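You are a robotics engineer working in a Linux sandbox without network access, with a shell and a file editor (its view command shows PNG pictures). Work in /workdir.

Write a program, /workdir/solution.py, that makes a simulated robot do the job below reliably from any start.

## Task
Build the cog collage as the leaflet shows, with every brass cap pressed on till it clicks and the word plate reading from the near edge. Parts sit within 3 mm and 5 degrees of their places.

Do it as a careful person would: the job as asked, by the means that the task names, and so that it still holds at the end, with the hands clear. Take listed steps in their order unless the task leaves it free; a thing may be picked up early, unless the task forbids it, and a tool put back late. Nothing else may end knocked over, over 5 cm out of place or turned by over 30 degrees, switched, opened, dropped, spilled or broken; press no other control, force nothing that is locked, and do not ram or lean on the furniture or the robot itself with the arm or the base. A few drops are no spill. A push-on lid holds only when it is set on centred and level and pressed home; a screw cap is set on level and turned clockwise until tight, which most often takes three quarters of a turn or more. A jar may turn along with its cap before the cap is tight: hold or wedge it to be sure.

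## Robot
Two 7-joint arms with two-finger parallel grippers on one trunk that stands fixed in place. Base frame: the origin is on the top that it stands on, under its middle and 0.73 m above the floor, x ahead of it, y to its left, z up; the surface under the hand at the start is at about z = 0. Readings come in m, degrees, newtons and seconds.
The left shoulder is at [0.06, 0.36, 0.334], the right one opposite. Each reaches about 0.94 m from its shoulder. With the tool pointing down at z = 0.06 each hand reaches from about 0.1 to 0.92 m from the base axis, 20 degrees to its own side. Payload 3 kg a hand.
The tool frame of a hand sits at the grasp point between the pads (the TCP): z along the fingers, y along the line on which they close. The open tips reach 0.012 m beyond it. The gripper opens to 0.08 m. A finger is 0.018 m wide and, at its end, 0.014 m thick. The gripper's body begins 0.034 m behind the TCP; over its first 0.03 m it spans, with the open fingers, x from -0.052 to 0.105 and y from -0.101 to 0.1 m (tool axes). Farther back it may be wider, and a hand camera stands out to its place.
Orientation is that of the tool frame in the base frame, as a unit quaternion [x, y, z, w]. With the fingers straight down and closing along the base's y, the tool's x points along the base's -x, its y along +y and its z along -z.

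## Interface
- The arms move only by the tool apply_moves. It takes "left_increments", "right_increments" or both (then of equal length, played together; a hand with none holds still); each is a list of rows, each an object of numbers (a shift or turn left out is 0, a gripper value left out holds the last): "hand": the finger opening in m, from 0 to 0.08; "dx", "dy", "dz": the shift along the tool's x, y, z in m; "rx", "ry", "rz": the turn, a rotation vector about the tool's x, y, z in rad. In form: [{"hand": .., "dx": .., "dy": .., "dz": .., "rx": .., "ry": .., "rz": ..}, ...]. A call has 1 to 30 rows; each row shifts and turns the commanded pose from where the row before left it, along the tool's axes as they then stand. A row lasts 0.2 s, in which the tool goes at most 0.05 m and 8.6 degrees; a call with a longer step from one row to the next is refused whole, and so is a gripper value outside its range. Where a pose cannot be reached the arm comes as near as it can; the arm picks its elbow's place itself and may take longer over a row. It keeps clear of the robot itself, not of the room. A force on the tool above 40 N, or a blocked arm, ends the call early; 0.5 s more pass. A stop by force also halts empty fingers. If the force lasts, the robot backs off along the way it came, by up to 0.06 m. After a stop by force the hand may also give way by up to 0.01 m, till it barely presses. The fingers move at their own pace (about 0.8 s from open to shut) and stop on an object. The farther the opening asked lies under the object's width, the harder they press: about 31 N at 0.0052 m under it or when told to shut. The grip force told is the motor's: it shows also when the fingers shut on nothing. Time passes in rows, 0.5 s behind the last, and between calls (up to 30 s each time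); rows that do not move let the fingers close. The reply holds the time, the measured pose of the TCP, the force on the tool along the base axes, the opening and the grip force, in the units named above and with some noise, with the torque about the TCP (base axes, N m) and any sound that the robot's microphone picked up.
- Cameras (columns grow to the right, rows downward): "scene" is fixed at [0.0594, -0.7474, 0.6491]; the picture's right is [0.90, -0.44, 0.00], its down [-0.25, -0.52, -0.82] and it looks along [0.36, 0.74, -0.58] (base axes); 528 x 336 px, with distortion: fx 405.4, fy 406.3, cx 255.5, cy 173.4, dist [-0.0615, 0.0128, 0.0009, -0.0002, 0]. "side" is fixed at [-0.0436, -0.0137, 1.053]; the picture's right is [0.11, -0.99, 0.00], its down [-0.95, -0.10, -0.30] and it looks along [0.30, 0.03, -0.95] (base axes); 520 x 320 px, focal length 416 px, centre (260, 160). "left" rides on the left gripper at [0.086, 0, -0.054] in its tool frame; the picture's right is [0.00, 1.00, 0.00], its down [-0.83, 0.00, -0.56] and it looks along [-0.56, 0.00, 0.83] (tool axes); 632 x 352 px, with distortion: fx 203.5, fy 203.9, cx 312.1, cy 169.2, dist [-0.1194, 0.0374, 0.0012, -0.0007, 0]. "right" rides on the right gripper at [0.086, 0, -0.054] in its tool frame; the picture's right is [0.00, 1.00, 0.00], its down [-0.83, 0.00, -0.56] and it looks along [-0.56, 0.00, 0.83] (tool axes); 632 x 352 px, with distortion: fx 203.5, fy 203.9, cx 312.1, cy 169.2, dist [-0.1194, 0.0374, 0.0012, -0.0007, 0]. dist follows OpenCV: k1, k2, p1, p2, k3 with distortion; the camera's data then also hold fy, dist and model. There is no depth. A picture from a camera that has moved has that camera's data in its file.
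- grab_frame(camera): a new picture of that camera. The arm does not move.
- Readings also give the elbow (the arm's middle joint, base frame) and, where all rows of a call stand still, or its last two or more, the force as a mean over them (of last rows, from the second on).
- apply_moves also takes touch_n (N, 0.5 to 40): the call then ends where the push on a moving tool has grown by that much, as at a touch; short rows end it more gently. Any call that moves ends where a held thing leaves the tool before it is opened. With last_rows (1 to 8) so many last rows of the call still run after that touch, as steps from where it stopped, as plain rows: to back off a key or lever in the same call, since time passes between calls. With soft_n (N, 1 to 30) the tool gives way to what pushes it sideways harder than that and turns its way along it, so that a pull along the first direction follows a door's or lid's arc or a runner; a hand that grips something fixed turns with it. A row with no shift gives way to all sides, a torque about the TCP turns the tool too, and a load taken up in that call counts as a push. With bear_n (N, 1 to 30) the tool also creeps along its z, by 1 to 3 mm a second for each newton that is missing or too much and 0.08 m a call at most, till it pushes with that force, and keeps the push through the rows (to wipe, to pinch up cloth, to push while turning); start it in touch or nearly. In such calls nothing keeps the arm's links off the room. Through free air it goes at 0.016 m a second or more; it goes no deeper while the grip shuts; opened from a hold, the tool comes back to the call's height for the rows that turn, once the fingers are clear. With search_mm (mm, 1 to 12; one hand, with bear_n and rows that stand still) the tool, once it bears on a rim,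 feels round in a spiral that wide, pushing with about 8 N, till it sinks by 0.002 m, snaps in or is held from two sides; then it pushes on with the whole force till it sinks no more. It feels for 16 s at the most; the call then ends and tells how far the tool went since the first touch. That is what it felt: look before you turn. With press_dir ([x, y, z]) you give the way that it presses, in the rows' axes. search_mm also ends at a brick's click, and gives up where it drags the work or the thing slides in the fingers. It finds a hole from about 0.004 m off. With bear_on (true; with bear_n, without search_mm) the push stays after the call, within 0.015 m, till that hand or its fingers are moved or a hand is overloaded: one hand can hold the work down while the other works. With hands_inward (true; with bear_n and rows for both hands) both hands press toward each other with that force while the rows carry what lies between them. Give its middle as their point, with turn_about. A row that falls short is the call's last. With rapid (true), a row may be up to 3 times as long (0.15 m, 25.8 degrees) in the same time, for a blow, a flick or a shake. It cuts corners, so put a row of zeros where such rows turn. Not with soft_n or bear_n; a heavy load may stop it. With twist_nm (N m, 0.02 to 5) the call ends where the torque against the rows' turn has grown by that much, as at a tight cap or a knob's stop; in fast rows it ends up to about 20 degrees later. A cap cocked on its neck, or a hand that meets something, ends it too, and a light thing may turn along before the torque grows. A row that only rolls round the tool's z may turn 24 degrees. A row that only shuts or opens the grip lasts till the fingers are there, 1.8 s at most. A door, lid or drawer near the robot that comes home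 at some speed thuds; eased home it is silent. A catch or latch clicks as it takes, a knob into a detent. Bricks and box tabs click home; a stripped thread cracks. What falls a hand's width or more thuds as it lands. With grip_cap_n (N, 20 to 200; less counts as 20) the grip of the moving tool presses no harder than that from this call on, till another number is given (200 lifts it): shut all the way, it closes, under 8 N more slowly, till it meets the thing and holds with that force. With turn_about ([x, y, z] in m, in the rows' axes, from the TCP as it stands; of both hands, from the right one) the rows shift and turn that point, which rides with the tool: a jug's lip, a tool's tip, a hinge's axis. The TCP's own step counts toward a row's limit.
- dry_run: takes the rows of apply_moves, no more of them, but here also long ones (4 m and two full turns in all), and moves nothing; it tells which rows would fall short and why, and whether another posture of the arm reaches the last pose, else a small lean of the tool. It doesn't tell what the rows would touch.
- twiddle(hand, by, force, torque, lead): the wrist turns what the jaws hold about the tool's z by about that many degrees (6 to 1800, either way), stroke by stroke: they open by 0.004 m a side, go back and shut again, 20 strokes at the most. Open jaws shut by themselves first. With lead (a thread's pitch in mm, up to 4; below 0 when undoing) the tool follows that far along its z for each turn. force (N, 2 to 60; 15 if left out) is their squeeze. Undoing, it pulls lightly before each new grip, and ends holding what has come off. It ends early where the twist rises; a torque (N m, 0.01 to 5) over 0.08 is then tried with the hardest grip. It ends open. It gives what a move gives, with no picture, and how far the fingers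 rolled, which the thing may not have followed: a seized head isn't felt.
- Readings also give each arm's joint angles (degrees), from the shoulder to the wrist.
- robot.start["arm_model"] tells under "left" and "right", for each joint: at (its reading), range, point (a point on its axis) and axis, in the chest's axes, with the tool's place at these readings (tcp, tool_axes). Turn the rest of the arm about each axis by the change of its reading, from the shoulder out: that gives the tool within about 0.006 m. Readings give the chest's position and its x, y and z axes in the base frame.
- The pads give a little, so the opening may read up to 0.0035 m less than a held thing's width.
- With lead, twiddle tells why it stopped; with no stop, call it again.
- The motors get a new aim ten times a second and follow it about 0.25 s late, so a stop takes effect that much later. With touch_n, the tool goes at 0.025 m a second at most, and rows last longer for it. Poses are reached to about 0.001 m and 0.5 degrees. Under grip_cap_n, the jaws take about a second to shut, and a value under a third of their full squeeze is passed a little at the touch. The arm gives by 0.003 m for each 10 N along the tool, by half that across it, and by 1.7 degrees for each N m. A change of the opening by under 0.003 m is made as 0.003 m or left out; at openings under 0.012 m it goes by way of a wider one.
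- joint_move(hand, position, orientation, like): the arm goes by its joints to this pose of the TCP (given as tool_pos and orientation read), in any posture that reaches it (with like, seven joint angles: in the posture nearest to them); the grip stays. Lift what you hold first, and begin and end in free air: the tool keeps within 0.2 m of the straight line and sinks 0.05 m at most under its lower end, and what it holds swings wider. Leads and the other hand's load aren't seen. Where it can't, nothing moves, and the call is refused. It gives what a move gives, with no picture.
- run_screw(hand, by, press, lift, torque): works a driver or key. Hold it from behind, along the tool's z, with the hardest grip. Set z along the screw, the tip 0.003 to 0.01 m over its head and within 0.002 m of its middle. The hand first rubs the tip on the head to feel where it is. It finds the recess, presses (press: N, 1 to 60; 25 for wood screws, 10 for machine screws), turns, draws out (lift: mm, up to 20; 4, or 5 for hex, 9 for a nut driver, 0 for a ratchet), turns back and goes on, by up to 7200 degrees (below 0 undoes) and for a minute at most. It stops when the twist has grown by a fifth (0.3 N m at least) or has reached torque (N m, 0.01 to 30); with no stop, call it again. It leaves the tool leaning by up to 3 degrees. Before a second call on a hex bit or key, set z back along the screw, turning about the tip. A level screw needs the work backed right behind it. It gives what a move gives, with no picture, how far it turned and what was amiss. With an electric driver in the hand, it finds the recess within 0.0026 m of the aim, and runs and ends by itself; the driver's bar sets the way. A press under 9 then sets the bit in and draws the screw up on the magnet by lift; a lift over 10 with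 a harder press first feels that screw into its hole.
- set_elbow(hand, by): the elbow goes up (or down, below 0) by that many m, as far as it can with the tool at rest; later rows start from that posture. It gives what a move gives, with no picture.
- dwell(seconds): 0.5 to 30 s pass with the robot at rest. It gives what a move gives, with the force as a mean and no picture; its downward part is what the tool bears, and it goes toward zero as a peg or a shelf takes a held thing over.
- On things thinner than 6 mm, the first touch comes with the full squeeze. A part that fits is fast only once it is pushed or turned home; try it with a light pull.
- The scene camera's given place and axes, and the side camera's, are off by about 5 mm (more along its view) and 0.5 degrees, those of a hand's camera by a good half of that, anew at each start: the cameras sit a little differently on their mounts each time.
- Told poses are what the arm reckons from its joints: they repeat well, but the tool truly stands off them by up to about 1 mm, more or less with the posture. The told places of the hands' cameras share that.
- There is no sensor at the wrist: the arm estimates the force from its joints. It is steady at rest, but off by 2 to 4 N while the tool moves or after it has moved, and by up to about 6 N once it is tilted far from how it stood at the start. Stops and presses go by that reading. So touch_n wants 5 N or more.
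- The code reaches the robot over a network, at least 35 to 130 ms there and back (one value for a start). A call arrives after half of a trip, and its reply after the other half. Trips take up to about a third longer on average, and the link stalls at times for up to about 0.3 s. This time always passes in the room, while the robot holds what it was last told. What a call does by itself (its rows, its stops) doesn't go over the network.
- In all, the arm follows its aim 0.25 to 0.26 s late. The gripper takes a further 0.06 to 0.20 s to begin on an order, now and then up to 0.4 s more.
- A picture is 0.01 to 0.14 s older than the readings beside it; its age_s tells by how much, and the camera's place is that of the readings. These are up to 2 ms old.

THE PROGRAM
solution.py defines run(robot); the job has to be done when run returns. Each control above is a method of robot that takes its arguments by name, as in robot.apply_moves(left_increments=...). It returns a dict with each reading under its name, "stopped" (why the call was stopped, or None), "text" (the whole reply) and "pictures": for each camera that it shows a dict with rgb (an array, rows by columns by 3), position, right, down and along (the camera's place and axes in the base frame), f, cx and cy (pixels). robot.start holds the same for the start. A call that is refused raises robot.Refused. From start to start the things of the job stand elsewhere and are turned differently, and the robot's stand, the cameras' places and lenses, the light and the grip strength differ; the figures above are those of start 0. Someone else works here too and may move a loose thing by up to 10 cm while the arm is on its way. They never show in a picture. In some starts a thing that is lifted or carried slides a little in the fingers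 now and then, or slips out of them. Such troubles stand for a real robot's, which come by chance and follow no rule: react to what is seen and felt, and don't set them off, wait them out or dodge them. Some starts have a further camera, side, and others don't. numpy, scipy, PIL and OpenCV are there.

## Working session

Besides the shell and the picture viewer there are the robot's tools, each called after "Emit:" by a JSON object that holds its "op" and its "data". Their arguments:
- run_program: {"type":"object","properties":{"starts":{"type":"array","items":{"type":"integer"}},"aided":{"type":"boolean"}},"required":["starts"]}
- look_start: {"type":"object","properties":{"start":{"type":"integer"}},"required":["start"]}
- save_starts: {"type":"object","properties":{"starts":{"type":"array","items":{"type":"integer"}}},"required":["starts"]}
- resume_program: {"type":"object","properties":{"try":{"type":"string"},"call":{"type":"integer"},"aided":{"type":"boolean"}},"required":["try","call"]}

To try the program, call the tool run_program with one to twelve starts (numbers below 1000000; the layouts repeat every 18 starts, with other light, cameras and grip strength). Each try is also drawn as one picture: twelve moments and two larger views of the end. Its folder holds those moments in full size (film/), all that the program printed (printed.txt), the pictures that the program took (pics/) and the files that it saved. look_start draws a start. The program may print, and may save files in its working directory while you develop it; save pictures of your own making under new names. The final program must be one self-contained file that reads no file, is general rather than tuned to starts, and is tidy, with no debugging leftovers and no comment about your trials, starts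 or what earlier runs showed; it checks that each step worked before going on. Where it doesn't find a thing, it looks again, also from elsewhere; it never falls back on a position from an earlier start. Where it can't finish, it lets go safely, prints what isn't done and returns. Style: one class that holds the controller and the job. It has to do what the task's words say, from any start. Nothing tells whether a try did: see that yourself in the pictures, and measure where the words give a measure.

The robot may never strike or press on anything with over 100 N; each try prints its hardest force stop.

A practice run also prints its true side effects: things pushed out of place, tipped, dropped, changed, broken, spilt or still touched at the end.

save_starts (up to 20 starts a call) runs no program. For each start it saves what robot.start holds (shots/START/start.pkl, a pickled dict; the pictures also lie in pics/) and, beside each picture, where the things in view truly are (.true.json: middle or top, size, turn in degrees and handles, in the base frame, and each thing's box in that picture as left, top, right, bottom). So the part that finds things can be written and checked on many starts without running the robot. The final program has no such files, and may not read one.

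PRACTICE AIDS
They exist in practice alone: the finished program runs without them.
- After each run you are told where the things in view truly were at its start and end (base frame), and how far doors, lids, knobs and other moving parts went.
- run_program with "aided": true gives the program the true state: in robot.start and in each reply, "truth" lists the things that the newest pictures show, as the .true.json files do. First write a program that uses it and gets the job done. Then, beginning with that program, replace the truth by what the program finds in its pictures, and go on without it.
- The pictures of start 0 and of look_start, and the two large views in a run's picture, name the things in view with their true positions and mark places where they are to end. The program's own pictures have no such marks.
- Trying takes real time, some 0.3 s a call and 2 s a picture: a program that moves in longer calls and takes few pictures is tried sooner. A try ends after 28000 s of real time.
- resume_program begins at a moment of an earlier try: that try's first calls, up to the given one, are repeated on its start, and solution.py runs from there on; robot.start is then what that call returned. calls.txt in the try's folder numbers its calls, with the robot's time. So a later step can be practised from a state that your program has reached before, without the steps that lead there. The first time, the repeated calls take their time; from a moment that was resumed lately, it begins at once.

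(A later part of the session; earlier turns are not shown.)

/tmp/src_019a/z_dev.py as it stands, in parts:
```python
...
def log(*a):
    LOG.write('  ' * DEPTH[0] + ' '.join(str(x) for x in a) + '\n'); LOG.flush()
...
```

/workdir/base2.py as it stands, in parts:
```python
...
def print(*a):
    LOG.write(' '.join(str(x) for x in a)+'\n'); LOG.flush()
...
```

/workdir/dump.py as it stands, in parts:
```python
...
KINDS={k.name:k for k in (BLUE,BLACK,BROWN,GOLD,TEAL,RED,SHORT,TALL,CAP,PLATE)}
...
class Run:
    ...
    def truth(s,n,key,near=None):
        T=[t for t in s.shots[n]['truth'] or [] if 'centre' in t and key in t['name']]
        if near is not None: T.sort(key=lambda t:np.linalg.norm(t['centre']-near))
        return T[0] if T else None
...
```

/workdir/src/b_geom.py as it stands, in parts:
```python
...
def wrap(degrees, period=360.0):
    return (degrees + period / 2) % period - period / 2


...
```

Emit:
{"op": "run_program", "data": {"starts": [36,40,42,43,44,46], "aided": true}}

```text
start 36: the program ran to its end; ended at 1057 s after 676 calls; force stops 0; side effects: none; picture: runs/019_start36/film.png
truly, at the start (base frame, m): brown cog middle [0.41, -0.225, 0.018], turned -90.0 degrees; black cog middle [0.215, 0.237, 0.018], turned 89.0 degrees; blue cog middle [0.395, 0.29, 0.018], turned -56.0 degrees; teal cog middle [0.233, -0.208, 0.018], turned 140.0 degrees; short cog spacer middle [0.423, -0.014, 0.016], turned 143.0 degrees; gold cog middle [0.437, 0.199, 0.018], turned -115.0 degrees; short cog spacer middle [0.465, -0.068, 0.016], turned 51.0 degrees; red cog middle [0.334, -0.323, 0.018], turned -62.0 degrees; tall cog spacer middle [0.306, -0.169, 0.021], turned 144.0 degrees; black word plate middle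 [0.456, 0.082, 0.016], turned 56.0 degrees; brass post cap middle [0.254, 0.433, 0.007], turned -105.0 degrees; brass post cap middle [0.286, 0.28, 0.018], turned -172.0 degrees; brass post cap middle [0.338, 0.337, 0.018], turned -58.0 degrees; brass post cap middle [0.392, -0.331, 0.018], turned -88.0 degrees; brass post cap middle [0.434, -0.387, 0.018], turned -73.0 degrees; brass post cap middle [0.501, -0.322, 0.018], turned -147.0 degrees
truly, at the end (base frame, m): brown cog middle [0.333, 0.062, 0.03], turned -30.0 degrees; black cog middle [0.341, -0.048, 0.03], turned 53.0 degrees; blue cog middle [0.295, -0.093, 0.03], turned -90.0 degrees; teal cog middle [0.354, 0.005, 0.04], turned -180.0 degrees; short cog spacer middle [0.355, 0.005, 0.028], turned 159.0 degrees; gold cog middle [0.359, -0.094, 0.04], turned -141.0 degrees; short cog spacer middle [0.358, -0.094, 0.028], turned 63.0 degrees; red cog middle [0.308, 0.008, 0.05], turned -90.0 degrees; tall cog spacer middle [0.309, 0.008, 0.033], turned 158.0 degrees; black word plate middle [0.253, 0.012, 0.028], turned -90.0 degrees; brass post cap middle [0.354, 0.004, 0.055], turned 172.0 degrees; brass post cap middle [0.332, 0.062, 0.045], turned 127.0 degrees; brass post cap middle [0.308, 0.008, 0.065], turned -102.0 degrees; brass post cap middle [0.358, -0.094, 0.055], turned -57.0 degrees; brass post cap middle [0.294, -0.094, 0.045], turned -12.0 degrees; brass post cap middle [0.34, -0.048, 0.045], turned -102.0 degrees
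real 1090s cpu 101s sim 1057s calls 676 pics 152

start 40: the program ran to its end; ended at 1214 s after 779 calls; force stops 0; side effects: none; picture: runs/019_start40/film.png
truly, at the start (base frame, m): brown cog middle [0.41, -0.225, 0.018], turned -90.0 degrees; black cog middle [0.219, 0.197, 0.018], turned -114.0 degrees; blue cog middle [0.388, 0.231, 0.018], turned 170.0 degrees; teal cog middle [0.219, -0.221, 0.018], turned 129.0 degrees; short cog spacer middle [0.463, 0.261, 0.016], turned -162.0 degrees; gold cog middle [0.439, 0.163, 0.018], turned -3.0 degrees; short cog spacer middle [0.457, -0.137, 0.016], turned -143.0 degrees; red cog middle [0.32, -0.315, 0.018], turned -5.0 degrees; tall cog spacer middle [0.488, -0.226, 0.021], turned 78.0 degrees; black word plate middle [0.455, 0.06, 0.016], turned -86.0 degrees; brass post cap middle [0.197, 0.315, 0.018], turned -11.0 degrees; brass post cap middle [0.305, 0.35, 0.018], turned -90.0 degrees; brass post cap middle [0.394, -0.301, 0.018], turned 65.0 degrees; brass post cap middle [0.378, -0.395, 0.018], turned -46.0 degrees; brass post cap middle [0.541, -0.354, 0.007], turned 93.0 degrees; collage leaflet middle [0.62, -0.027, 0.133], turned -90.0 degrees
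truly, at the end (base frame, m): brown cog middle [0.332, 0.062, 0.03], turned -29.0 degrees; black cog middle [0.34, -0.048, 0.03], turned -90.0 degrees; blue cog middle [0.295, -0.094, 0.03], turned 119.0 degrees; teal cog middle [0.354, 0.004, 0.04], turned 91.0 degrees; short cog spacer middle [0.354, 0.005, 0.028], turned -177.0 degrees; gold cog middle [0.358, -0.094, 0.04], turned -25.0 degrees; short cog spacer middle [0.359, -0.094, 0.028], turned -175.0 degrees; red cog middle [0.308, 0.008, 0.05], turned 90.0 degrees; tall cog spacer middle [0.308, 0.008, 0.033], turned 124.0 degrees; black word plate middle [0.252, 0.012, 0.028], turned -90.0 degrees; brass post cap middle [0.332, 0.062, 0.045], turned -63.0 degrees; brass post cap middle [0.354, 0.004, 0.055], turned -27.0 degrees; brass post cap middle [0.308, 0.008, 0.065], turned -149.0 degrees; brass post cap middle [0.358, -0.094, 0.055], turned 96.0 degrees; brass post cap middle [0.34, -0.048, 0.045], turned -1.0 degrees; brass post cap middle [0.294, -0.094, 0.045], turned 135.0 degrees
real 1189s cpu 140s sim 1214s calls 779 pics 170

start 42: the program ran to its end; ended at 1118 s after 720 calls; force stops 0; side effects: none; picture: runs/019_start42/film.png
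truly, at the start (base frame, m): brown cog middle [0.41, -0.225, 0.018], turned -90.0 degrees; black cog middle [0.23, 0.183, 0.018], turned -148.0 degrees; blue cog middle [0.362, 0.237, 0.018], turned 7.0 degrees; teal cog middle [0.296, -0.188, 0.018], turned 14.0 degrees; short cog spacer middle [0.447, -0.146, 0.016], turned 91.0 degrees; gold cog middle [0.431, 0.187, 0.018], turned 30.0 degrees; short cog spacer middle [0.472, -0.097, 0.016], turned 115.0 degrees; red cog middle [0.32, -0.315, 0.018], turned -5.0 degrees; tall cog spacer middle [0.481, -0.229, 0.021], turned 122.0 degrees; black word plate middle [0.455, 0.06, 0.016], turned -86.0 degrees; brass post cap middle [0.227, 0.341, 0.018], turned 85.0 degrees; brass post cap middle [0.157, 0.271, 0.007], turned -124.0 degrees; brass post cap middle [0.313, 0.379, 0.018], turned -161.0 degrees; brass post cap middle [0.41, -0.32, 0.018], turned -90.0 degrees; brass post cap middle [0.377, -0.335, 0.018], turned -100.0 degrees; brass post cap middle [0.498, -0.371, 0.018], turned 60.0 degrees
truly, at the end (base frame, m): brown cog middle [0.332, 0.062, 0.03], turned -29.0 degrees; black cog middle [0.34, -0.048, 0.03], turned -162.0 degrees; blue cog middle [0.295, -0.094, 0.03], turned -31.0 degrees; teal cog middle [0.354, 0.004, 0.04], turned -2.0 degrees; gold cog middle [0.358, -0.094, 0.04], turned -8.0 degrees; red cog middle [0.308, 0.008, 0.05], turned 90.0 degrees; tall cog spacer middle [0.309, 0.008, 0.033], turned 156.0 degrees; black word plate middle [0.252, 0.012, 0.028], turned -90.0 degrees; brass post cap middle [0.308, 0.008, 0.065], turned 48.0 degrees; brass post cap middle [0.332, 0.062, 0.045], turned -79.0 degrees; brass post cap middle [0.354, 0.004, 0.055], turned 138.0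 degrees; brass post cap middle [0.294, -0.094, 0.045], turned -59.0 degrees; brass post cap middle [0.358, -0.094, 0.055], turned -71.0 degrees; brass post cap middle [0.34, -0.048, 0.045], turned 106.0 degrees; teal t-shirt middle [0.158, -0.688, 0.022], its own corners (two of the hem, then the upper outer ends) [[0.106, -0.695, 0.005], [0.125, -0.686, 0.002], [0.195, -0.745, 0.001], [0.073, -0.61, 0.001]], the middle of its top edge [0.206, -0.643, 0.002], 23% lying open
real 1123s cpu 124s sim 1118s calls 720 pics 161

start 43: the program ran to its end; ended at 1516 s after 890 calls; force stops 1, the hardest at 40 N; side effects: none; picture: runs/019_start43/film.png
truly, at the start (base frame, m): brown cog middle [0.41, -0.225, 0.018], turned -90.0 degrees; black cog middle [0.217, 0.178, 0.018], turned 169.0 degrees; blue cog middle [0.412, 0.265, 0.018], turned 106.0 degrees; teal cog middle [0.187, -0.189, 0.016], turned 28.0 degrees; short cog spacer middle [0.489, -0.077, 0.016], turned -146.0 degrees; gold cog middle [0.439, 0.173, 0.018], turned -98.0 degrees; short cog spacer middle [0.387, 0.141, 0.016], turned 123.0 degrees; red cog middle [0.325, -0.35, 0.018], turned 141.0 degrees; tall cog spacer middle [0.493, -0.324, 0.021], turned 130.0 degrees; black word plate middle [0.455, 0.06, 0.016], turned -86.0 degrees; brass post cap middle [0.197, 0.36, 0.018], turned -137.0 degrees; brass post cap middle [0.187, 0.289, 0.007], turned 90.0 degrees; brass post cap middle [0.354, 0.356, 0.018], turned -26.0 degrees; brass post cap middle [0.416, -0.288, 0.018], turned 77.0 degrees; brass post cap middle [0.41, -0.37, 0.018], turned -90.0 degrees; brass post cap middle [0.482, -0.27, 0.018], turned -143.0 degrees
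truly, at the end (base frame, m): brown cog middle [0.332, 0.063, 0.03], turned -25.0 degrees; black cog middle [0.34, -0.047, 0.03], turned -165.0 degrees; blue cog middle [0.295, -0.094, 0.03], turned 59.0 degrees; teal cog middle [0.354, 0.005, 0.04], turned 0.0 degrees; short cog spacer middle [0.358, -0.094, 0.028], turned -134.0 degrees; gold cog middle [0.359, -0.094, 0.04], turned -116.0 degrees; short cog spacer middle [0.354, 0.004, 0.028], turned 125.0 degrees; red cog middle [0.308, 0.008, 0.05], turned -89.0 degrees; tall cog spacer middle [0.308, 0.009, 0.033], turned 176.0 degrees; black word plate middle [0.252, 0.012, 0.028], turned -90.0 degrees; brass post cap middle [0.308, 0.008, 0.065], turned 177.0 degrees; brass post cap middle [0.354, 0.004, 0.055], turned 82.0 degrees; brass post cap middle [0.332, 0.062, 0.045], turned -100.0 degrees; brass post cap middle [0.34, -0.048, 0.045], turned 108.0 degrees; brass post cap middle [0.358, -0.094, 0.055], turned -45.0 degrees; brass post cap middle [0.294, -0.094, 0.045], turned -114.0 degrees
real 1470s cpu 201s sim 1516s calls 890 pics 206

start 44: the program ran to its end; ended at 1265 s after 778 calls; force stops 0; side effects: none; picture: runs/019_start44/film.png
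truly, at the start (base frame, m): brown cog middle [0.39, -0.228, 0.018], turned 161.0 degrees; black cog middle [0.15, 0.235, 0.018], turned -5.0 degrees; blue cog middle [0.345, 0.34, 0.018], turned -56.0 degrees; teal cog middle [0.16, -0.136, 0.018], turned -160.0 degrees; short cog spacer middle [0.48, 0.286, 0.005], turned 92.0 degrees; gold cog middle [0.375, 0.248, 0.018], turned 96.0 degrees; short cog spacer middle [0.404, -0.071, 0.016], turned -52.0 degrees; red cog middle [0.253, -0.295, 0.018], turned -154.0 degrees; tall cog spacer middle [0.256, -0.214, 0.021], turned 93.0 degrees; black word plate middle [0.411, 0.079, 0.016], turned -50.0 degrees; brass post cap middle [0.191, 0.381, 0.018], turned -57.0 degrees; brass post cap middle [0.202, 0.306, 0.018], turned 82.0 degrees; brass post cap middle [0.294, 0.449, 0.007], turned -120.0 degrees; brass post cap middle [0.315, -0.25, 0.018], turned 35.0 degrees; brass post cap middle [0.354, -0.396, 0.007], turned -6.0 degrees; brass post cap middle [0.415, -0.377, 0.007], turned 78.0 degrees
truly, at the end (base frame, m): brown cog middle [0.283, 0.112, 0.03], turned -150.0 degrees; black cog middle [0.29, 0.002, 0.03], turned -15.0 degrees; blue cog middle [0.245, -0.044, 0.03], turned -120.0 degrees; teal cog middle [0.304, 0.054, 0.04], turned -180.0 degrees; short cog spacer middle [0.304, 0.054, 0.028], turned 32.0 degrees; gold cog middle [0.308, -0.045, 0.04], turned 65.0 degrees; short cog spacer middle [0.308, -0.045, 0.028], turned -80.0 degrees; red cog middle [0.258, 0.057, 0.05], turned -90.0 degrees; tall cog spacer middle [0.259, 0.058, 0.033], turned 141.0 degrees; black word plate middle [0.202, 0.061, 0.028], turned -90.0 degrees; brass post cap middle [0.258, 0.058, 0.065], turned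 -12.0 degrees; brass post cap middle [0.282, 0.112, 0.045], turned 150.0 degrees; brass post cap middle [0.304, 0.054, 0.055], turned 29.0 degrees; brass post cap middle [0.308, -0.044, 0.055], turned 67.0 degrees; brass post cap middle [0.244, -0.044, 0.045], turned -18.0 degrees; brass post cap middle [0.29, 0.002, 0.045], turned -46.0 degrees
real 1248s cpu 131s sim 1265s calls 778 pics 168

start 46: the program ran to its end; ended at 1021 s after 670 calls; force stops 0; side effects: none; picture: runs/019_start46/film.png
truly, at the start (base frame, m): brown cog middle [0.41, -0.225, 0.018], turned -90.0 degrees; black cog middle [0.202, 0.21, 0.018], turned -161.0 degrees; blue cog middle [0.395, 0.29, 0.018], turned -56.0 degrees; teal cog middle [0.302, -0.206, 0.018], turned 134.0 degrees; short cog spacer middle [0.455, 0.217, 0.016], turned 172.0 degrees; gold cog middle [0.399, 0.174, 0.018], turned -47.0 degrees; short cog spacer middle [0.475, -0.089, 0.016], turned 66.0 degrees; red cog middle [0.35, -0.35, 0.018], turned 98.0 degrees; tall cog spacer middle [0.31, -0.29, 0.021], turned -38.0 degrees; black word plate middle [0.471, 0.12, 0.016], turned -69.0 degrees; brass post cap middle [0.227, 0.316, 0.018], turned 0.0 degrees; brass post cap middle [0.292, 0.301, 0.018], turned 99.0 degrees; brass post cap middle [0.338, 0.357, 0.018], turned -111.0 degrees; brass post cap middle [0.423, -0.302, 0.018], turned -133.0 degrees; brass post cap middle [0.402, -0.405, 0.018], turned -97.0 degrees; brass post cap middle [0.504, -0.325, 0.018], turned -154.0 degrees
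truly, at the end (base frame, m): brown cog middle [0.332, 0.063, 0.03], turned -30.0 degrees; black cog middle [0.34, -0.048, 0.03], turned -161.0 degrees; blue cog middle [0.294, -0.094, 0.03], turned -90.0 degrees; teal cog middle [0.354, 0.005, 0.04], turned 180.0 degrees; short cog spacer middle [0.354, 0.005, 0.028], turned 135.0 degrees; gold cog middle [0.358, -0.093, 0.04], turned -64.0 degrees; short cog spacer middle [0.358, -0.093, 0.028], turned 81.0 degrees; red cog middle [0.308, 0.009, 0.05], turned 90.0 degrees; tall cog spacer middle [0.308, 0.008, 0.033], turned 21.0 degrees; black word plate middle [0.252, 0.013, 0.028], turned -90.0 degrees; brass post cap middle [0.332, 0.063, 0.045], turned -7.0 degrees; brass post cap middle [0.354, 0.005, 0.055], turned 69.0 degrees; brass post cap middle [0.308, 0.009, 0.065], turned -141.0 degrees; brass post cap middle [0.294, -0.093, 0.045], turned -87.0 degrees; brass post cap middle [0.358, -0.093, 0.055], turned -52.0 degrees; brass post cap middle [0.34, -0.047, 0.045], turned -109.0 degrees
real 1014s cpu 108s sim 1021s calls 670 pics 155
```

```bash
cd /workdir; for s in 36 40 42 44 46; do echo "== $s"; python rep2.py 019_start$s | grep -v "FIT spot0.[6-9]\|cap: FIT$\|: shif$" | cut -c1-170; done; python rep2.py 019_start43; grep -n "STOP\|search_mm" runs/019_start43/log.txt | cut -c1-260
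```

```text
== 36

277 short: FIT spot0.44(e0,-1,-1 t0)
333 short: FIT spot0.51(e0,0,0 t0)
386 tall: FIT spot0.51(e2,1,0 t0)
20
== 40

281 short: FIT spot0.48(e0,2,0 t0)
335 tall: FIT spot0.47(e2,-0,0 t0)
392 short: FIT spot0.3(e-1,-1,3 t0)
644 cap: shif take-F
1047 plate: shif-N push
25
== 42

246 short: FIT spot0.52(e-0,1,-0 t0)
299 short: FIT spot0.41(e-0,-1,1 t0)
352 tall: FIT spot0.48(e-0,0,-0 t0)
702 cap: shif take-F
978 plate: shif-N push
21
== 44

277 short: FIT spot0.4(e-0,2,3 t0)
332 short: FIT spot0.52(e-0,-0,-0 t0)
388 tall: FIT spot0.32(e-1,-1,1 t180)
25
== 46

277 short: FIT spot0.52(e-0,2,2 t0)
330 tall: FIT spot0.49(e1,0,-1 t0)
386 short: FIT spot0.33(e-1,-1,-0 t0)
20

82 blue: FIT spot0.78(e-0,-2,-2 t0)
137 black: FIT spot0.88(e-0,-1,-0 t0)
191 brown: FIT spot0.86(e-1,-0,-0 t0)
247 short: inspect-F LOOK
294 short: FIT spotNone
354 short: FIT spot0.45(e-1,3,0 t0)
409 tall: FIT spot0.48(e0,0,-0 t0)
462 teal: shif
501 teal: FIT spot0.84(e-0,-0,-2 t0)
549 gold: FIT spot0.76(e-1,0,0 t0)
607 red: FIT spot0.88(e1,0,-1 t0)
662 cap: FIT
707 cap: FIT
748 cap: FIT
795 cap: inspect-F LOOK
845 cap: FIT
879 cap: shif
923 cap: FIT
966 cap: shif FORCE
1017 cap: shif
1051 cap: shif
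1087 cap: FIT
1130 plate: shif-N push
1165 plate: shif
1198 plate: SLIP fit_on-F
1228 plate: spotNone inspect-F LOOK
1268 plate: SLIP take-F
1293 plate: FIT spot0.81(e-1,0,-1 t0)
29
1010:    #679 l 6 {'touch_n': 6} T(353.3 207.1 26.3|-120 -29 -0) o14.0 F [1.6, 0.5, -0.9] q3,4 [53.8, 160.8] t 1109.0 STOP stopped in row 6 (left hand): the force on the tool passed its limit at 40 N (the readings are from after the stop); the commanded 
1221:    #818 l 13  T(378.2 188.4 62.1|-90 0 0) o0.0 F [0.7, 0.6, -1.3] q3,4 [2.8, 161.7] t 1350.7 STOP stopped in row 4 (left hand): the held thing left the tool; the commanded pose is now the measured one 
1288:    #857 l 2  T(389.8 234.6 49.7|-87 0 -0) o0.0 F [0.5, -0.2, -1.7] q3,4 [8.0, 162.5] t 1447.9 STOP stopped in row 2 (left hand): the held thing left the tool; the commanded pose is now the measured one 
```

```bash
cd /workdir; sed -n 966,1050p runs/019_start43/log.txt | grep -v "photo v" | cut -c1-330; sed -n 191,246p runs/019_start43/log.txt | grep "identify\|plan_f\|take\|fit_on\|touch" | cut -c1-200; cat > t23.py <<'E'
from dump import *
r=Run(sys.argv[1])
for key in sys.argv[2:]:
    last=None
    for n,s in enumerate(r.shots):
        t=r.truth(n,key)
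        if t and (last is None or abs(t['yaw']-last[0])>=1 or np.abs(np.subtract(t['centre'],last[1])).max()>.0015):
            last=t['yaw'],t['centre']; print(key,n,s['call'],last,t['tilt'])
E
python t23.py 019_start43 brown "black cog"
```

```text
> handle capP(185.2 288.7 7.0|yaw0 tilt0) s0.56
  #647 l 8  T(388.2 60.1 110.5|-0 30 0) o19.8 F [1.1, 0.4, -1.4] q3,4 [14.9, 130.3] t 1053.7  
  #648 l 1  T(388.0 60.0 110.5|-0 30 0) o79.8 F [1.1, 0.5, -1.3] q3,4 [14.9, 130.4] t 1055.2  
  #650 l 8  T(337.3 -10.8 135.9|0 2 -0) o79.8 F [1.0, -0.6, -1.3] q3,4 [17.6, 143.7] t 1057.7  
  #652 l 8  T(387.2 -79.5 114.1|-0 30 -0) o79.8 F [1.1, 0.6, -1.8] q3,4 [19.9, 111.1] t 1060.2  
  #653 l 1  T(387.9 -80.7 109.9|-0 30 -0) o79.8 F [0.7, 1.3, -0.9] q3,4 [19.9, 110.9] t 1061.0  
  > inspect capP(185.2 288.7 7.0|yaw0 tilt0) s0.56
    #656 l 12  T(239.4 288.3 78.2|0 46 0) o79.8 F [2.4, 0.9, -0.6] q3,4 [8.1, 162.1] t 1064.6  
    #657 l 1  T(241.3 287.6 74.4|-1 46 0) o79.8 F [2.1, 1.7, 0.0] q3,4 [8.2, 161.6] t 1065.4  
    #660 l 23  T(93.5 155.8 60.0|-90 46 -0) o79.8 F [1.5, 0.5, -2.2] q3,4 [38.5, 157.6] t 1071.1  
    > identify capP(185.2 288.7 7.0|yaw0 tilt0) s0.56 [v160, v161]
    < identify capP(187.4 289.0 7.9|yaw-119 tilt86) s0.7 l0.06 e[0.81 0.68] TRUE brass err[ 0.4 -0.   0.9] tilt90 dyaw-0 1.8s
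    #663 l 30  T(245.9 384.9 60.6|18 46 0) o79.8 F [0.2, 0.8, -0.5] q3,4 [-4.7, 161.5] t 1079.0  
    #664 l 8  T(217.0 447.5 61.6|45 46 -0) o79.8 F [1.2, 1.3, -0.9] q3,4 [-15.9, 163.5] t 1081.3  
    > identify capP(187.4 289.0 7.9|yaw-119 tilt86) s0.56 [v160, v161, v162]
    < identify capP(187.5 289.1 7.2|yaw-179 tilt90) s0.73 l0.14 e[0.75 0.64 0.81] TRUE brass err[0.5 0.1 0.2] tilt90 dyaw-0 1.1s
    #667 l 20  T(320.4 198.0 59.7|1 46 -1) o79.8 F [1.7, 1.6, -0.4] q3,4 [12.3, 142.7] t 1087.4  
    > identify capP(187.5 289.1 7.2|yaw-179 tilt90) s0.56 [v160, v161, v162, v163]
    < identify capP(188.9 289.2 7.2|yaw4 tilt90) s0.56 l0.05 e[0.66 0.4  0.72 0.46] TRUE brass err[1.9 0.2 0.2] tilt90 dyaw-0 1.4s
  < inspect True  26.0s
  > plan_fitting capP(188.9 289.2 7.2|yaw4 tilt90) s0.56 seat:teal 
  < plan_fitting None  0.0s
  > plan_shifting capP(188.9 289.2 7.2|yaw4 tilt90) s0.56 
  < plan_shifting [T(189.4 289.2 20.0|-3 45 0) T(353.1 207.6 26.0|-120 -29 0)]  2.6s
  > take capP(188.9 289.2 7.2|yaw4 tilt90) s0.56 T(189.4 289.2 20.0|-3 45 0)
    #670 l 8  T(189.6 289.7 64.5|-3 45 0) o79.8 F [1.5, -0.1, -1.9] q3,4 [10.7, 170.3] t 1093.0  
    sees cap 0.63 TRUE brass err[1.9 0.2 0.2] tilt90 dyaw-0
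    #672 l 1  T(189.8 289.7 64.7|-3 45 0) o22.7 F [1.2, -0.3, -1.4] q3,4 [10.7, 170.2] t 1094.9  
    #673 l 1 {'touch_n': 8} T(189.7 289.1 42.0|-3 45 -0) o22.7 F [1.6, 0.1, -0.3] q3,4 [10.5, 169.1] t 1096.4  
    #674 l 8 {'touch_n': 6} T(189.5 289.2 20.1|-3 45 -0) o22.7 F [1.9, 1.1, -0.8] q3,4 [10.0, 167.7] t 1098.7  
    #675 l 1  T(189.4 289.2 20.1|-3 45 0) o14.0 F [2.1, 0.8, -0.6] q3,4 [10.1, 167.8] t 1099.7  
    #676 l 2  T(188.5 289.6 42.2|-3 45 0) o14.0 F [0.7, 1.4, -1.6] q3,4 [10.7, 169.4] t 1100.8  
  < take True  8.0s
  > put_down T(353.1 207.6 26.0|-120 -29 0)
    #677 l 23  T(353.0 206.9 60.2|-120 -29 0) o14.0 F [0.5, 0.4, -0.5] q3,4 [67.1, 162.8] t 1106.1  
    #678 l 1  T(352.8 207.0 40.5|-120 -29 -0) o14.0 F [1.4, 1.1, -1.2] q3,4 [58.9, 161.9] t 1107.0  
    #679 l 6 {'touch_n': 6} T(353.3 207.1 26.3|-120 -29 -0) o14.0 F [1.6, 0.5, -0.9] q3,4 [53.8, 160.8] t 1109.0 STOP stopped in row 6 (left hand): the force on the tool passed its limit at 40 N (the readings are from after the stop); the commanded 
    #680 l 1  T(353.2 207.0 26.2|-120 -29 -0) o20.0 F [1.3, 0.4, -0.7] q3,4 [53.8, 160.8] t 1110.6  
    #681 l 1  T(353.3 207.2 48.2|-120 -29 0) o20.0 F [0.7, 0.3, -1.6] q3,4 [61.9, 162.2] t 1111.4  
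  < put_down None  16.5s
< handle True  61.6s
#682 l 24  T(400.2 620.5 320.0|35 -0 0) o20.0 F [1.3, -0.1, -2.0] q3,4 [119.2, 138.9] t 1116.9  
#683 JOINT [0.0, -24.4, -35.1, 141.2, -16.1, 60.3, 10.5] 
> handle capP(347.1 196.5 22.3|yaw-120 tilt18) s1.0
  > inspect capP(347.1 196.5 22.3|yaw-120 tilt18) s1.0
    #685 l 22  T(363.2 187.9 93.5|-30 10 -0) o20.0 F [1.5, 0.0, -1.3] q3,4 [-6.1, 159.0] t 1128.1  
    #686 l 1  T(362.9 187.7 82.1|-30 10 0) o20.0 F [-0.5, 0.9, -1.4] q3,4 [-5.8, 158.7] t 1128.9  
    #687 l 1  T(362.9 187.8 82.2|-30 10 0) o79.8 F [-0.2, 0.8, -1.3] q3,4 [-5.8, 158.7] t 1130.4  
    #690 l 19  T(355.3 201.6 84.3|-150 -15 -0) o79.8 F [0.7, -0.5, -0.8] q3,4 [14.0, 160.9] t 1135.3  
    > identify capP(347.1 196.5 22.3|yaw-120 tilt18) s1.0 [v165, v166]
    < identify capT(348.6 199.1 19.1|-19 -1 2) s0.9 l0.27 e[0.92 0.99] TRUE brass err[0.6 0.1 1.1] tilt180 dyaw0 1.1s
  < inspect True  10.4s
  > plan_fitting capT(348.6 199.1 19.1|-19 -1 2) s1.0 seat:teal 
  < plan_fitting None  0.1s
  > plan_shifting capT(348.6 199.1 19.1|-19 -1 2) s1.0 
  < plan_shifting [T(351.8 200.2 29.0|-160 -29 0) T(357.0 194.4 26.1|-30 52 0)]  7.1s
  > take capT(348.6 199.1 19.1|-19 -1 2) s1.0 T(351.8 200.2 29.0|-160 -29 0)
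    #693 l 5  T(352.2 199.5 77.5|-160 -29 0) o79.8 F [1.1, 1.3, -1.8] q3,4 [7.0, 152.1] t 1143.7  
    #694 l 1  T(352.0 199.8 74.3|-160 -29 0) o79.8 F [0.5, 0.9, -1.5] q3,4 [7.1, 152.1] t 1144.5  
    sees cap 0.96 TRUE brass err[0.6 0.1 1.1] tilt180 dyaw0
    #696 l 1  T(351.7 199.8 74.2|-160 -29 0) o22.0 F [0.3, 1.5, -0.9] q3,4 [7.2, 152.5] t 1146.2  
    #697 l 1 {'touch_n': 8} T(351.4 200.6 51.1|-160 -29 0) o22.0 F [0.5, -0.1, 0.4] q3,4 [7.6, 151.7] t 1147.8  
    #698 l 8 {'touch_n': 6} T(351.3 200.3 28.6|-160 -29 -0) o22.0 F [1.6, 0.2, -0.3] q3,4 [8.3, 150.7] t 1150.0  
    #699 l 1  T(351.4 200.3 28.6|-160 -29 -0) o14.3 F [1.6, 0.1, -0.1] q3,4 [8.3, 150.7] t 1151.3  
    #700 l 2  T(351.2 200.1 51.1|-160 -29 0) o14.3 F [0.3, 1.9, -1.6] q3,4 [8.0, 151.8] t 1152.3  
  < take True  11.3s
  > put_down T(357.0 194.4 26.1|-30 52 0)
    #701 l 23  T(356.3 194.0 60.3|-30 52 0) o14.3 F [0.1, 1.7, -2.3] q3,4 [-10.7, 128.7] t 1157.7  
    #702 l 1  T(357.5 194.6 41.0|-30 52 0) o14.3 F [1.0, 1.8, -2.1] q3,4 [-10.4, 128.1] t 1158.5  
    #703 l 6 {'touch_n': 6} T(357.5 194.9 25.7|-30 52 -0) o14.3 F [1.1, 0.6, -0.1] q3,4 [-10.0, 127.5] t 1160.7 touch 
    #704 l 1  T(357.4 194.9 25.7|-30 52 -0) o20.3 F [0.8, 0.8, -0.5] q3,4 [-10.0, 127.5] t 1161.7  
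    #705 l 1  T(357.3 194.6 47.7|-30 52 -0) o20.3 F [0.6, 0.6, -1.6] q3,4 [-10.2, 128.5] t 1162.7  
  < put_down None  17.3s
< handle True  48.1s
    > identify brown cogP(410.2 -224.9 17.6|yaw0 tilt0) s0.84 [v37, v38]
    < identify brown cogP(410.4 -224.8 17.6|yaw30 tilt0) s0.94 l0.94 e[0.94 0.94] TRUE brown err[ 0.4  0.2 -0.4] tilt0 dyaw0 0.6s
  > plan_fitting brown cogP(410.4 -224.8 17.6|yaw30 tilt0) s0.84 seat:brown 
  < plan_fitting [T(410.4 -224.8 29.6|105 -0 -0) T(331.5 62.4 40.8|165 0 0)]  1.2s
  > take brown cogP(410.4 -224.8 17.6|yaw30 tilt0) s0.84 T(410.4 -224.8 29.6|105 -0 -0)
    #142 r 1 {'touch_n': 8} T(410.1 -225.1 51.7|105 -0 -0) o27.5 F [-0.3, 0.7, 1.5] q3,4 [13.5, 158.6] t 232.4  
    #143 r 8 {'touch_n': 6} T(410.2 -225.0 29.0|105 -0 -0) o27.5 F [0.2, 0.1, 0.4] q3,4 [7.7, 157.1] t 234.6  
  < take True  9.4s
  > fit_on seat:brown T(331.5 62.4 40.8|165 0 0)
    #149 r 10 {'touch_n': 6} T(331.8 62.8 41.1|166 0 -0) o19.0 F [-0.8, 0.3, 1.3] q3,4 [25.7, 133.6] t 245.1 touch 
  < fit_on True  9.3s
        > identify brown cogP(330.6 63.0 24.6|yaw0 tilt0) s0.96 [v40, v41, v42]
        < identify brown cogP(331.4 61.6 29.6|yaw-85 tilt0) s0.86 l0.86 e[0.87 0.89 0.84] TRUE brown err[-0.6 -0.4 -0.4] tilt0 dyaw0 0.7s
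brown 0 4 (-90.0, [0.41, -0.225, 0.018]) 0
brown 40 154 (-25.0, [0.332, 0.062, 0.03]) 0
black cog 0 4 (169.0, [0.217, 0.178, 0.018]) 0
black cog 31 115 (-165.0, [0.34, -0.048, 0.03]) 0
```

```bash
cd /workdir; grep -h "< spot_fallen.*cogP" runs/01[789]_*/log.txt | sed -E 's/.*spot_fallen ([a-z]+) cog.*dyaw(-?[0-9]+).*/\1 \2/' | sed 's/ -0/ 0/' | sort | uniq -c | awk '{printf "%s:%s x%s  ", $2,$3,$1}'; echo; python - <<'E'
from dump import *
r=Run('019_start43'); last=None
for n,s in enumerate(r.shots):
    t=r.truth(n,'cap',np.array([.187,.289,.007]))
    if t and np.linalg.norm(np.subtract(t['centre'],[.187,.289,.007]))<.03 and (t['centre'],t['tilt'])!=last: last=(t['centre'],t['tilt']); print(n,s['call'],last)
import re
for f in sorted(glob.glob('runs/01[789]_*/log.txt')):
    out=[]
    for l in open(f):
        m=re.search(r'< spot_fallen (\w+) cogP\(.*?yaw(-?\d+) ',l)
        if m:
            k=KINDS[m[1]+' cog']; out.append('%s %.0f'%(m[1],wrap(int(m[2])+90,360/np.gcd(k.teeth,k.spokes))))
    print(f[5:-8],out)
E
```

```text
black:-1 x2  black:0 x11  black:1 x1  blue:0 x8  blue:1 x4  brown:0 x12  brown:1 x2  gold:-1 x1  gold:0 x12  gold:1 x1  red:0 x10  red:1 x4  teal:-22 x2  teal:-24 x1  teal:0 x7  teal:1 x5  
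0 4 ([0.187, 0.289, 0.007], 90)
017_start13 ['black 0', 'brown 4', 'gold -0', 'teal -22', 'teal -22', 'teal 5', 'red 1']
017_start5 ['black -3', 'brown 0', 'gold 0', 'red 0']
018_start19 ['black 0', 'blue -4', 'brown 0', 'teal 0', 'gold 4', 'red 0']
018_start20 ['blue -6', 'brown 5', 'black 21', 'teal 1', 'gold 0', 'red 1']
018_start21 ['blue 0', 'black 1', 'brown 0', 'teal 0', 'gold -1', 'red 0']
018_start27 ['black 0', 'blue 0', 'brown 1', 'gold -1', 'teal 0', 'red 1']
018_start33 ['black 0', 'brown 1', 'blue 0', 'teal 1', 'gold -0', 'red 0']
018_start34 ['blue -1', 'black 0', 'brown 0', 'gold -0', 'teal 0', 'red 0']
019_start36 ['black -2', 'blue 0', 'brown 0', 'teal 1', 'gold -0', 'red 0']
019_start40 ['blue 0', 'black 0', 'brown 1', 'gold -12', 'teal 1', 'red 1']
019_start42 ['black 0', 'blue 0', 'brown 1', 'teal -2', 'gold 6', 'red 0']
019_start43 ['blue 0', 'black -3', 'brown 5', 'teal 1', 'gold 0', 'red 1']
019_start44 ['blue 0', 'black 3', 'brown 0', 'gold 0', 'teal 1', 'red 0']
019_start46 ['black 0', 'blue 1', 'brown 1', 'gold 1', 'teal 0', 'red 0']
```

```bash
cd /workdir; for r in 018_start20 019_start40 019_start42 018_start19; do echo $r; grep "< identify.*cogP\|< plan_fitting\|^> handle.*cog\|search_mm" runs/$r/log.txt | awk '/> handle/{c=1} c' | grep -A4 "^> handle" | grep -v "^--\|> handle" | sed -E 's/ +/ /g; s/e\[[^]]*\] TRUE//; s/l0\.[0-9]+//' | cut -c1-120 | head -26; done; grep -h -B3 "< spot_fallen teal.*dyaw-2[24]" runs/01[789]*/log.txt | cut -c1-170
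```

```text
018_start20
 < identify blue cogP(329.8 172.2 17.7|yaw14 tilt0) s0.94   blue err[-0.2 0.2 -0.3] tilt0 dyaw0 0.4s
 < plan_fitting [T(329.8 172.2 29.7|-166 -0 0) T(294.8 -193.6 41.3|150 0 0)] 0.9s
 < identify blue cogP(294.9 -195.4 27.9|yaw24 tilt6) s0.8   blue err[-0.1 -1.4 -2.1] tilt0 dyaw0 0.8s
 < identify brown cogP(407.3 -295.8 17.7|yaw110 tilt0) s0.95   brown err[ 0.3 0.2 -0.3] tilt0 dyaw-0 0.7s
 < plan_fitting [T(407.3 -295.8 29.7|-40 0 0) T(332.0 -37.8 42.0|0 0 0)] 1.6s
 < identify brown cogP(331.3 -37.9 29.7|yaw155 tilt0) s0.86   brown err[ 0.3 0.1 -0.3] tilt0 dyaw-0 0.4s
 < identify black cogP(166.2 104.0 12.3|yaw-136 tilt12) s0.79   black err[ 0.2 -1. -0.7] tilt10 dyaw-19 0.4s
 < plan_fitting [T(162.8 100.7 26.1|-103 27 -10) T(341.9 -149.6 43.7|-60 20 0)] 0.4s
 < identify black cogP(340.6 -147.4 29.7|yaw147 tilt0) s0.89   black err[ 0.6 -0.4 -0.3] tilt0 dyaw0 0.5s
 < plan_fitting [T(494.3 30.9 28.7|-3 0 0) T(355.4 -95.7 39.0|-61 3 3)] 1.9s
 < identify teal cogP(242.2 -339.0 17.7|yaw108 tilt0) s0.97   teal err[ 0.2 -0. -0.3] tilt0 dyaw-0 0.6s
 < plan_fitting None 0.0s
 < identify teal cogP(388.4 -322.3 17.7|yaw-69 tilt0) s0.98   teal err[ 0.4 0.7 -0.3] tilt0 dyaw-0 0.5s
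 < plan_fitting [T(388.4 -322.3 29.7|111 -0 -0) T(354.1 -95.7 52.0|-180 0 0)] 0.8s
 < identify teal cogP(354.7 -96.4 39.5|yaw1 tilt3) s0.86   teal err[ 0.7 -0.4 -0.5] tilt0 dyaw1 1.0s
 < identify gold cogP(375.4 69.7 17.7|yaw49 tilt0) s0.98   gold err[ 0.4 0.7 -0.3] tilt0 dyaw-0 0.5s
 < plan_fitting [T(375.4 69.7 29.7|-116 -0 0) T(358.8 -193.5 51.3|-126 0 0)] 1.3s
 < identify gold cogP(358.7 -193.7 39.9|yaw39 tilt2) s0.77   gold err[ 0.7 1.3 -0.1] tilt0 dyaw0 0.4s
 < identify red cogP(309.5 -445.4 17.7|yaw114 tilt0) s0.97   red err[ 0.5 -0.4 -0.3] tilt0 dyaw-0 0.8s
 < plan_fitting [T(311.7 -446.2 32.0|-21 20 -0) T(306.4 -90.2 64.4|135 20 0)] 1.5s
 < identify red cogP(309.1 -92.4 49.9|yaw91 tilt0) s0.88   red err[ 0.1 0.6 -0.1] tilt0 dyaw1 1.1s
 < plan_fitting [T(431.6 -491.6 27.4|60 20 0) T(295.6 -191.8 54.8|60 20 -0)] 2.2s
019_start40
 < identify blue cogP(388.4 230.9 18.2|yaw20 tilt0) s0.97   blue err[ 0.4 -0.1 0.2] tilt0 dyaw-0 0.3s
 < plan_fitting [T(388.4 230.9 30.2|20 0 -0) T(294.4 -94.1 42.1|-30 0 0)] 1.3s
 < identify blue cogP(294.2 -95.8 27.8|yaw180 tilt7) s0.8   blue err[ 0.2 -1.8 -2.2] tilt0 dyaw1 0.7s
 < identify black cogP(219.4 197.0 18.2|yaw31 tilt0) s0.84   black err[ 0.4 -0. 0.2] tilt0 dyaw-0 0.4s
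 < plan_fitting None 0.0s
 < identify black cogP(343.3 192.4 18.2|yaw116 tilt0) s0.87   black err[0.3 0.4 0.2] tilt0 dyaw0 0.7s
 < plan_fitting [T(343.3 192.4 30.2|-154 0 0) T(340.3 -48.0 42.1|-144 0 0)] 0.7s
 < identify black cogP(340.3 -48.6 30.2|yaw-18 tilt0) s0.85   black err[ 0.3 -0.6 0.2] tilt0 dyaw0 0.5s
 < identify brown cogP(410.9 -224.9 18.2|yaw30 tilt0) s0.95   brown err[0.9 0.1 0.2] tilt0 dyaw0 0.4s
 < plan_fitting [T(410.9 -224.9 30.2|105 -0 -0) T(332.3 62.4 42.3|165 0 0)] 0.8s
 < identify brown cogP(332.5 62.4 30.2|yaw31 tilt0) s0.85   brown err[0.5 0.4 0.2] tilt0 dyaw1 0.5s
 < plan_fitting [T(457.3 -137.2 26.8|141 0 0) T(359.2 -94.1 38.2|112 -4 -1)] 2.1s
 < identify gold cogP(438.7 163.0 18.2|yaw49 tilt0) s0.98   gold err[-0.3 0. 0.2] tilt0 dyaw1 0.5s
 < plan_fitting [T(438.7 163.0 30.2|-101 0 -0) T(358.4 -94.0 52.1|-137 0 0)] 1.0s
 < identify gold cogP(357.9 -92.9 40.5|yaw1 tilt4) s0.76   gold err[-0.1 1.1 0.5] tilt0 dyaw-0 0.4s
 < identify teal cogP(219.7 -221.3 18.2|yaw40 tilt0) s0.96   teal err[ 0.7 -0.3 0.2] tilt0 dyaw-0 0.4s
 < plan_fitting None 0.0s
 < identify teal cogP(355.5 -213.3 18.2|yaw110 tilt0) s0.98   teal err[ 0.5 -0.3 0.2] tilt0 dyaw0 0.4s
 < plan_fitting [T(355.5 -213.3 30.2|155 -0 -0) T(354.5 4.4 52.3|135 0 0)] 0.4s
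 < identify teal cogP(354.8 4.3 38.6|yaw1 tilt4) s0.85   teal err[ 0.8 0.3 -1.4] tilt0 dyaw-0 0.7s
 < identify red cogP(320.7 -315.6 18.2|yaw175 tilt0) s0.96   red err[ 0.7 -0.6 0.2] tilt0 dyaw0 0.3s
 < plan_fitting [T(323.1 -315.2 32.5|10 20 -0) T(307.8 10.6 64.6|105 20 0)] 0.8s
 < identify red cogP(309.5 8.4 49.6|yaw91 tilt1) s0.88   red err[ 1.5 0.4 -0.4] tilt0 dyaw1 0.4s
 < plan_fitting None 0.0s
019_start42
 < identify black cogP(229.9 183.0 18.0|yaw140 tilt0) s0.83   black err[-0.1 0. -0. ] tilt0 dyaw0 1.6s
 < plan_fitting [T(231.7 181.5 32.3|-40 20 -0) T(341.4 -49.8 44.2|-54 20 -0)] 0.7s
 < identify black cogP(340.3 -47.9 30.0|yaw54 tilt0) s0.77   black err[ 0.3 0.1 -0. ] tilt0 dyaw0 0.9s
 < identify blue cogP(361.6 237.2 18.0|yaw7 tilt0) s0.96   blue err[-0.4 0.2 -0. ] tilt0 dyaw0 0.5s
 < plan_fitting [T(361.6 237.2 30.0|-158 -0 0) T(294.1 -93.9 41.9|165 0 0)] 1.2s
 < identify blue cogP(293.7 -95.9 27.1|yaw-0 tilt8) s0.78   blue err[-1.3 -1.9 -2.9] tilt0 dyaw1 0.6s
 < identify brown cogP(410.1 -224.6 18.0|yaw30 tilt0) s0.96   brown err[ 0.1 0.4 -0. ] tilt0 dyaw0 0.6s
 < plan_fitting [T(410.1 -224.6 30.0|105 -0 -0) T(331.7 62.4 42.1|165 0 0)] 0.9s
 < identify brown cogP(331.7 62.4 30.0|yaw-89 tilt0) s0.83   brown err[-0.3 0.4 -0. ] tilt0 dyaw0 0.4s
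 < plan_fitting [T(471.8 -96.8 28.6|20 0 0) T(358.5 -93.6 39.9|28 3 -1)] 2.7s
 < identify teal cogP(296.3 -187.5 18.0|yaw14 tilt0) s0.97   teal err[ 0.3 0.5 -0. ] tilt0 dyaw0 0.5s
 < plan_fitting [T(297.1 -186.7 31.4|44 10 -0) T(354.9 5.0 53.5|30 10 -0)] 0.8s
 < identify teal cogP(354.5 3.4 39.7|yaw-2 tilt4) s0.86   teal err[ 0.5 -0.6 -0.3] tilt0 dyaw0 0.4s
 < identify gold cogP(430.3 187.1 18.0|yaw56 tilt0) s0.99   gold err[-0.7 0.1 -0. ] tilt0 dyaw0 0.6s
 < plan_fitting [T(430.3 187.1 30.0|-109 0 0) T(358.1 -93.8 51.9|-152 0 0)] 1.0s
 < identify gold cogP(358.5 -93.4 39.6|yaw-33 tilt4) s0.75   gold err[-0.5 0.6 -0.4] tilt0 dyaw-0 0.4s
 < identify red cogP(320.5 -314.9 18.0|yaw175 tilt0) s0.97   red err[ 0.5 0.1 -0. ] tilt0 dyaw0 0.3s
 < plan_fitting [T(322.8 -314.5 32.3|10 20 -0) T(307.2 10.7 64.4|105 20 0)] 0.7s
 < identify red cogP(308.7 7.6 50.2|yaw90 tilt1) s0.88   red err[0.7 0.6 0.2] tilt0 dyaw0 0.4s
 < plan_fitting [T(410.2 -319.6 25.4|-30 0 0) T(293.9 -93.7 52.5|15 0 0)] 1.4s
018_start19
 < identify black cogP(254.5 346.5 18.0|yaw87 tilt0) s0.78   black err[-0.5 -0.5 0. ] tilt0 dyaw-0 0.8s
 < plan_fitting None 0.0s
 < identify black cogP(434.2 421.0 18.0|yaw-126 tilt0) s0.86   black err[0.2 0. 0. ] tilt0 dyaw0 0.5s
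 < plan_fitting [T(434.2 421.0 30.0|-126 0 0) T(339.6 52.3 42.0|-162 0 0)] 0.8s
 < identify black cogP(339.3 52.3 30.0|yaw126 tilt0) s0.89   black err[-0.7 0.3 0. ] tilt0 dyaw0 0.8s
 < identify blue cogP(346.6 378.4 18.0|yaw1 tilt0) s0.95   blue err[-0.4 -0.6 0. ] tilt0 dyaw0 0.3s
 < plan_fitting [T(348.7 377.2 32.4|-29 20 -0) T(293.7 3.8 44.3|-90 20 0)] 0.7s
 < identify blue cogP(293.8 4.8 28.0|yaw26 tilt6) s0.79   blue err[-0.2 -1.2 -2. ] tilt0 dyaw-0 0.3s
 < identify brown cogP(410.1 -124.7 18.0|yaw-150 tilt0) s0.96   brown err[0.1 0.3 0. ] tilt0 dyaw0 0.5s
 < plan_fitting [T(410.1 -124.7 30.0|105 -0 -0) T(331.8 162.1 42.1|105 0 0)] 0.8s
 < identify brown cogP(331.1 162.8 30.0|yaw30 tilt0) s0.8   brown err[0.1 0.8 0. ] tilt0 dyaw-0 0.8s
 < plan_fitting [T(435.7 -4.9 29.0|134 0 0) T(358.4 5.9 40.0|135 -2 -1)] 1.5s
 < identify teal cogP(222.8 -111.3 18.0|yaw-57 tilt0) s0.97   teal err[-0.2 0.7 0. ] tilt0 dyaw-0 0.4s
 < plan_fitting [T(223.4 -110.3 31.4|63 10 -0) T(354.9 104.8 53.5|30 10 -0)] 0.8s
 < identify teal cogP(354.2 104.3 39.7|yaw0 tilt3) s0.85   teal err[ 0.2 0.3 -0.3] tilt0 dyaw0 0.5s
 < identify gold cogP(435.3 307.1 18.0|yaw146 tilt0) s0.99   gold err[-0.7 0.1 0. ] tilt0 dyaw0 0.3s
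 < plan_fitting [T(435.3 307.1 30.0|-94 0 -0) T(357.7 6.4 52.0|-124 0 0)] 0.8s
 < identify gold cogP(356.5 6.0 39.6|yaw94 tilt3) s0.74   gold err[-0.5 0. -0.4] tilt0 dyaw0 0.7s
 < identify red cogP(362.3 -246.0 18.0|yaw0 tilt0) s0.98   red err[0.3 0. 0. ] tilt0 dyaw0 0.5s
 < plan_fitting [T(362.3 -246.0 30.0|105 0 -0) T(307.9 108.1 62.1|-165 0 0)] 1.0s
 < identify red cogP(308.8 108.4 50.7|yaw90 tilt0) s0.88   red err[0.8 0.4 0.7] tilt0 dyaw-0 0.7s
 < plan_fitting [T(455.0 -289.6 25.4|60 0 0) T(294.0 6.1 52.5|105 0 0)] 1.3s
      > spot_fallen teal cog [v171, v172, v173]
        > identify teal cogP(353.2 3.2 36.5|yaw0 tilt0) s0.22 [v171, v172, v173]
        < identify teal cogP(355.1 3.7 39.4|yaw158 tilt8) s0.28 l0.28 e[0.36 0.35 0.27] TRUE teal err[ 1.1 -0.3 -0.6] tilt0 dyaw-22 0.4s
      < spot_fallen teal cogP(355.1 3.7 39.4|yaw158 tilt8) s0.28 l0.28 e[0.36 0.35 0.27] TRUE teal err[ 1.1 -0.3 -0.6] tilt0 dyaw-22 0.7s
--
      > spot_fallen teal cog [v174, v175, v176]
        > identify teal cogP(353.2 3.2 36.5|yaw0 tilt0) s0.23 [v174, v175, v176]
        < identify teal cogP(355.5 3.6 38.6|yaw68 tilt7) s0.3 l0.3 e[0.29 0.44 0.32] TRUE teal err[ 1.5 -0.4 -1.4] tilt0 dyaw-22 0.4s
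      < spot_fallen teal cogP(355.5 3.6 38.6|yaw68 tilt7) s0.3 l0.3 e[0.29 0.44 0.32] TRUE teal err[ 1.5 -0.4 -1.4] tilt0 dyaw-22 0.8s
--
      > spot_fallen teal cog [v177, v178, v179]
        > identify teal cogP(353.2 3.2 36.5|yaw0 tilt0) s0.21 [v177, v178, v179]
        < identify teal cogP(355.6 4.9 38.8|yaw5 tilt4) s0.27 l0.27 e[0.37 0.39 0.21] TRUE teal err[ 1.6 -0.1 -1.2] tilt0 dyaw-24 0.5s
      < spot_fallen teal cogP(355.6 4.9 38.8|yaw5 tilt4) s0.27 l0.27 e[0.37 0.39 0.21] TRUE teal err[ 1.6 -0.1 -1.2] tilt0 dyaw-24 0.9s
```

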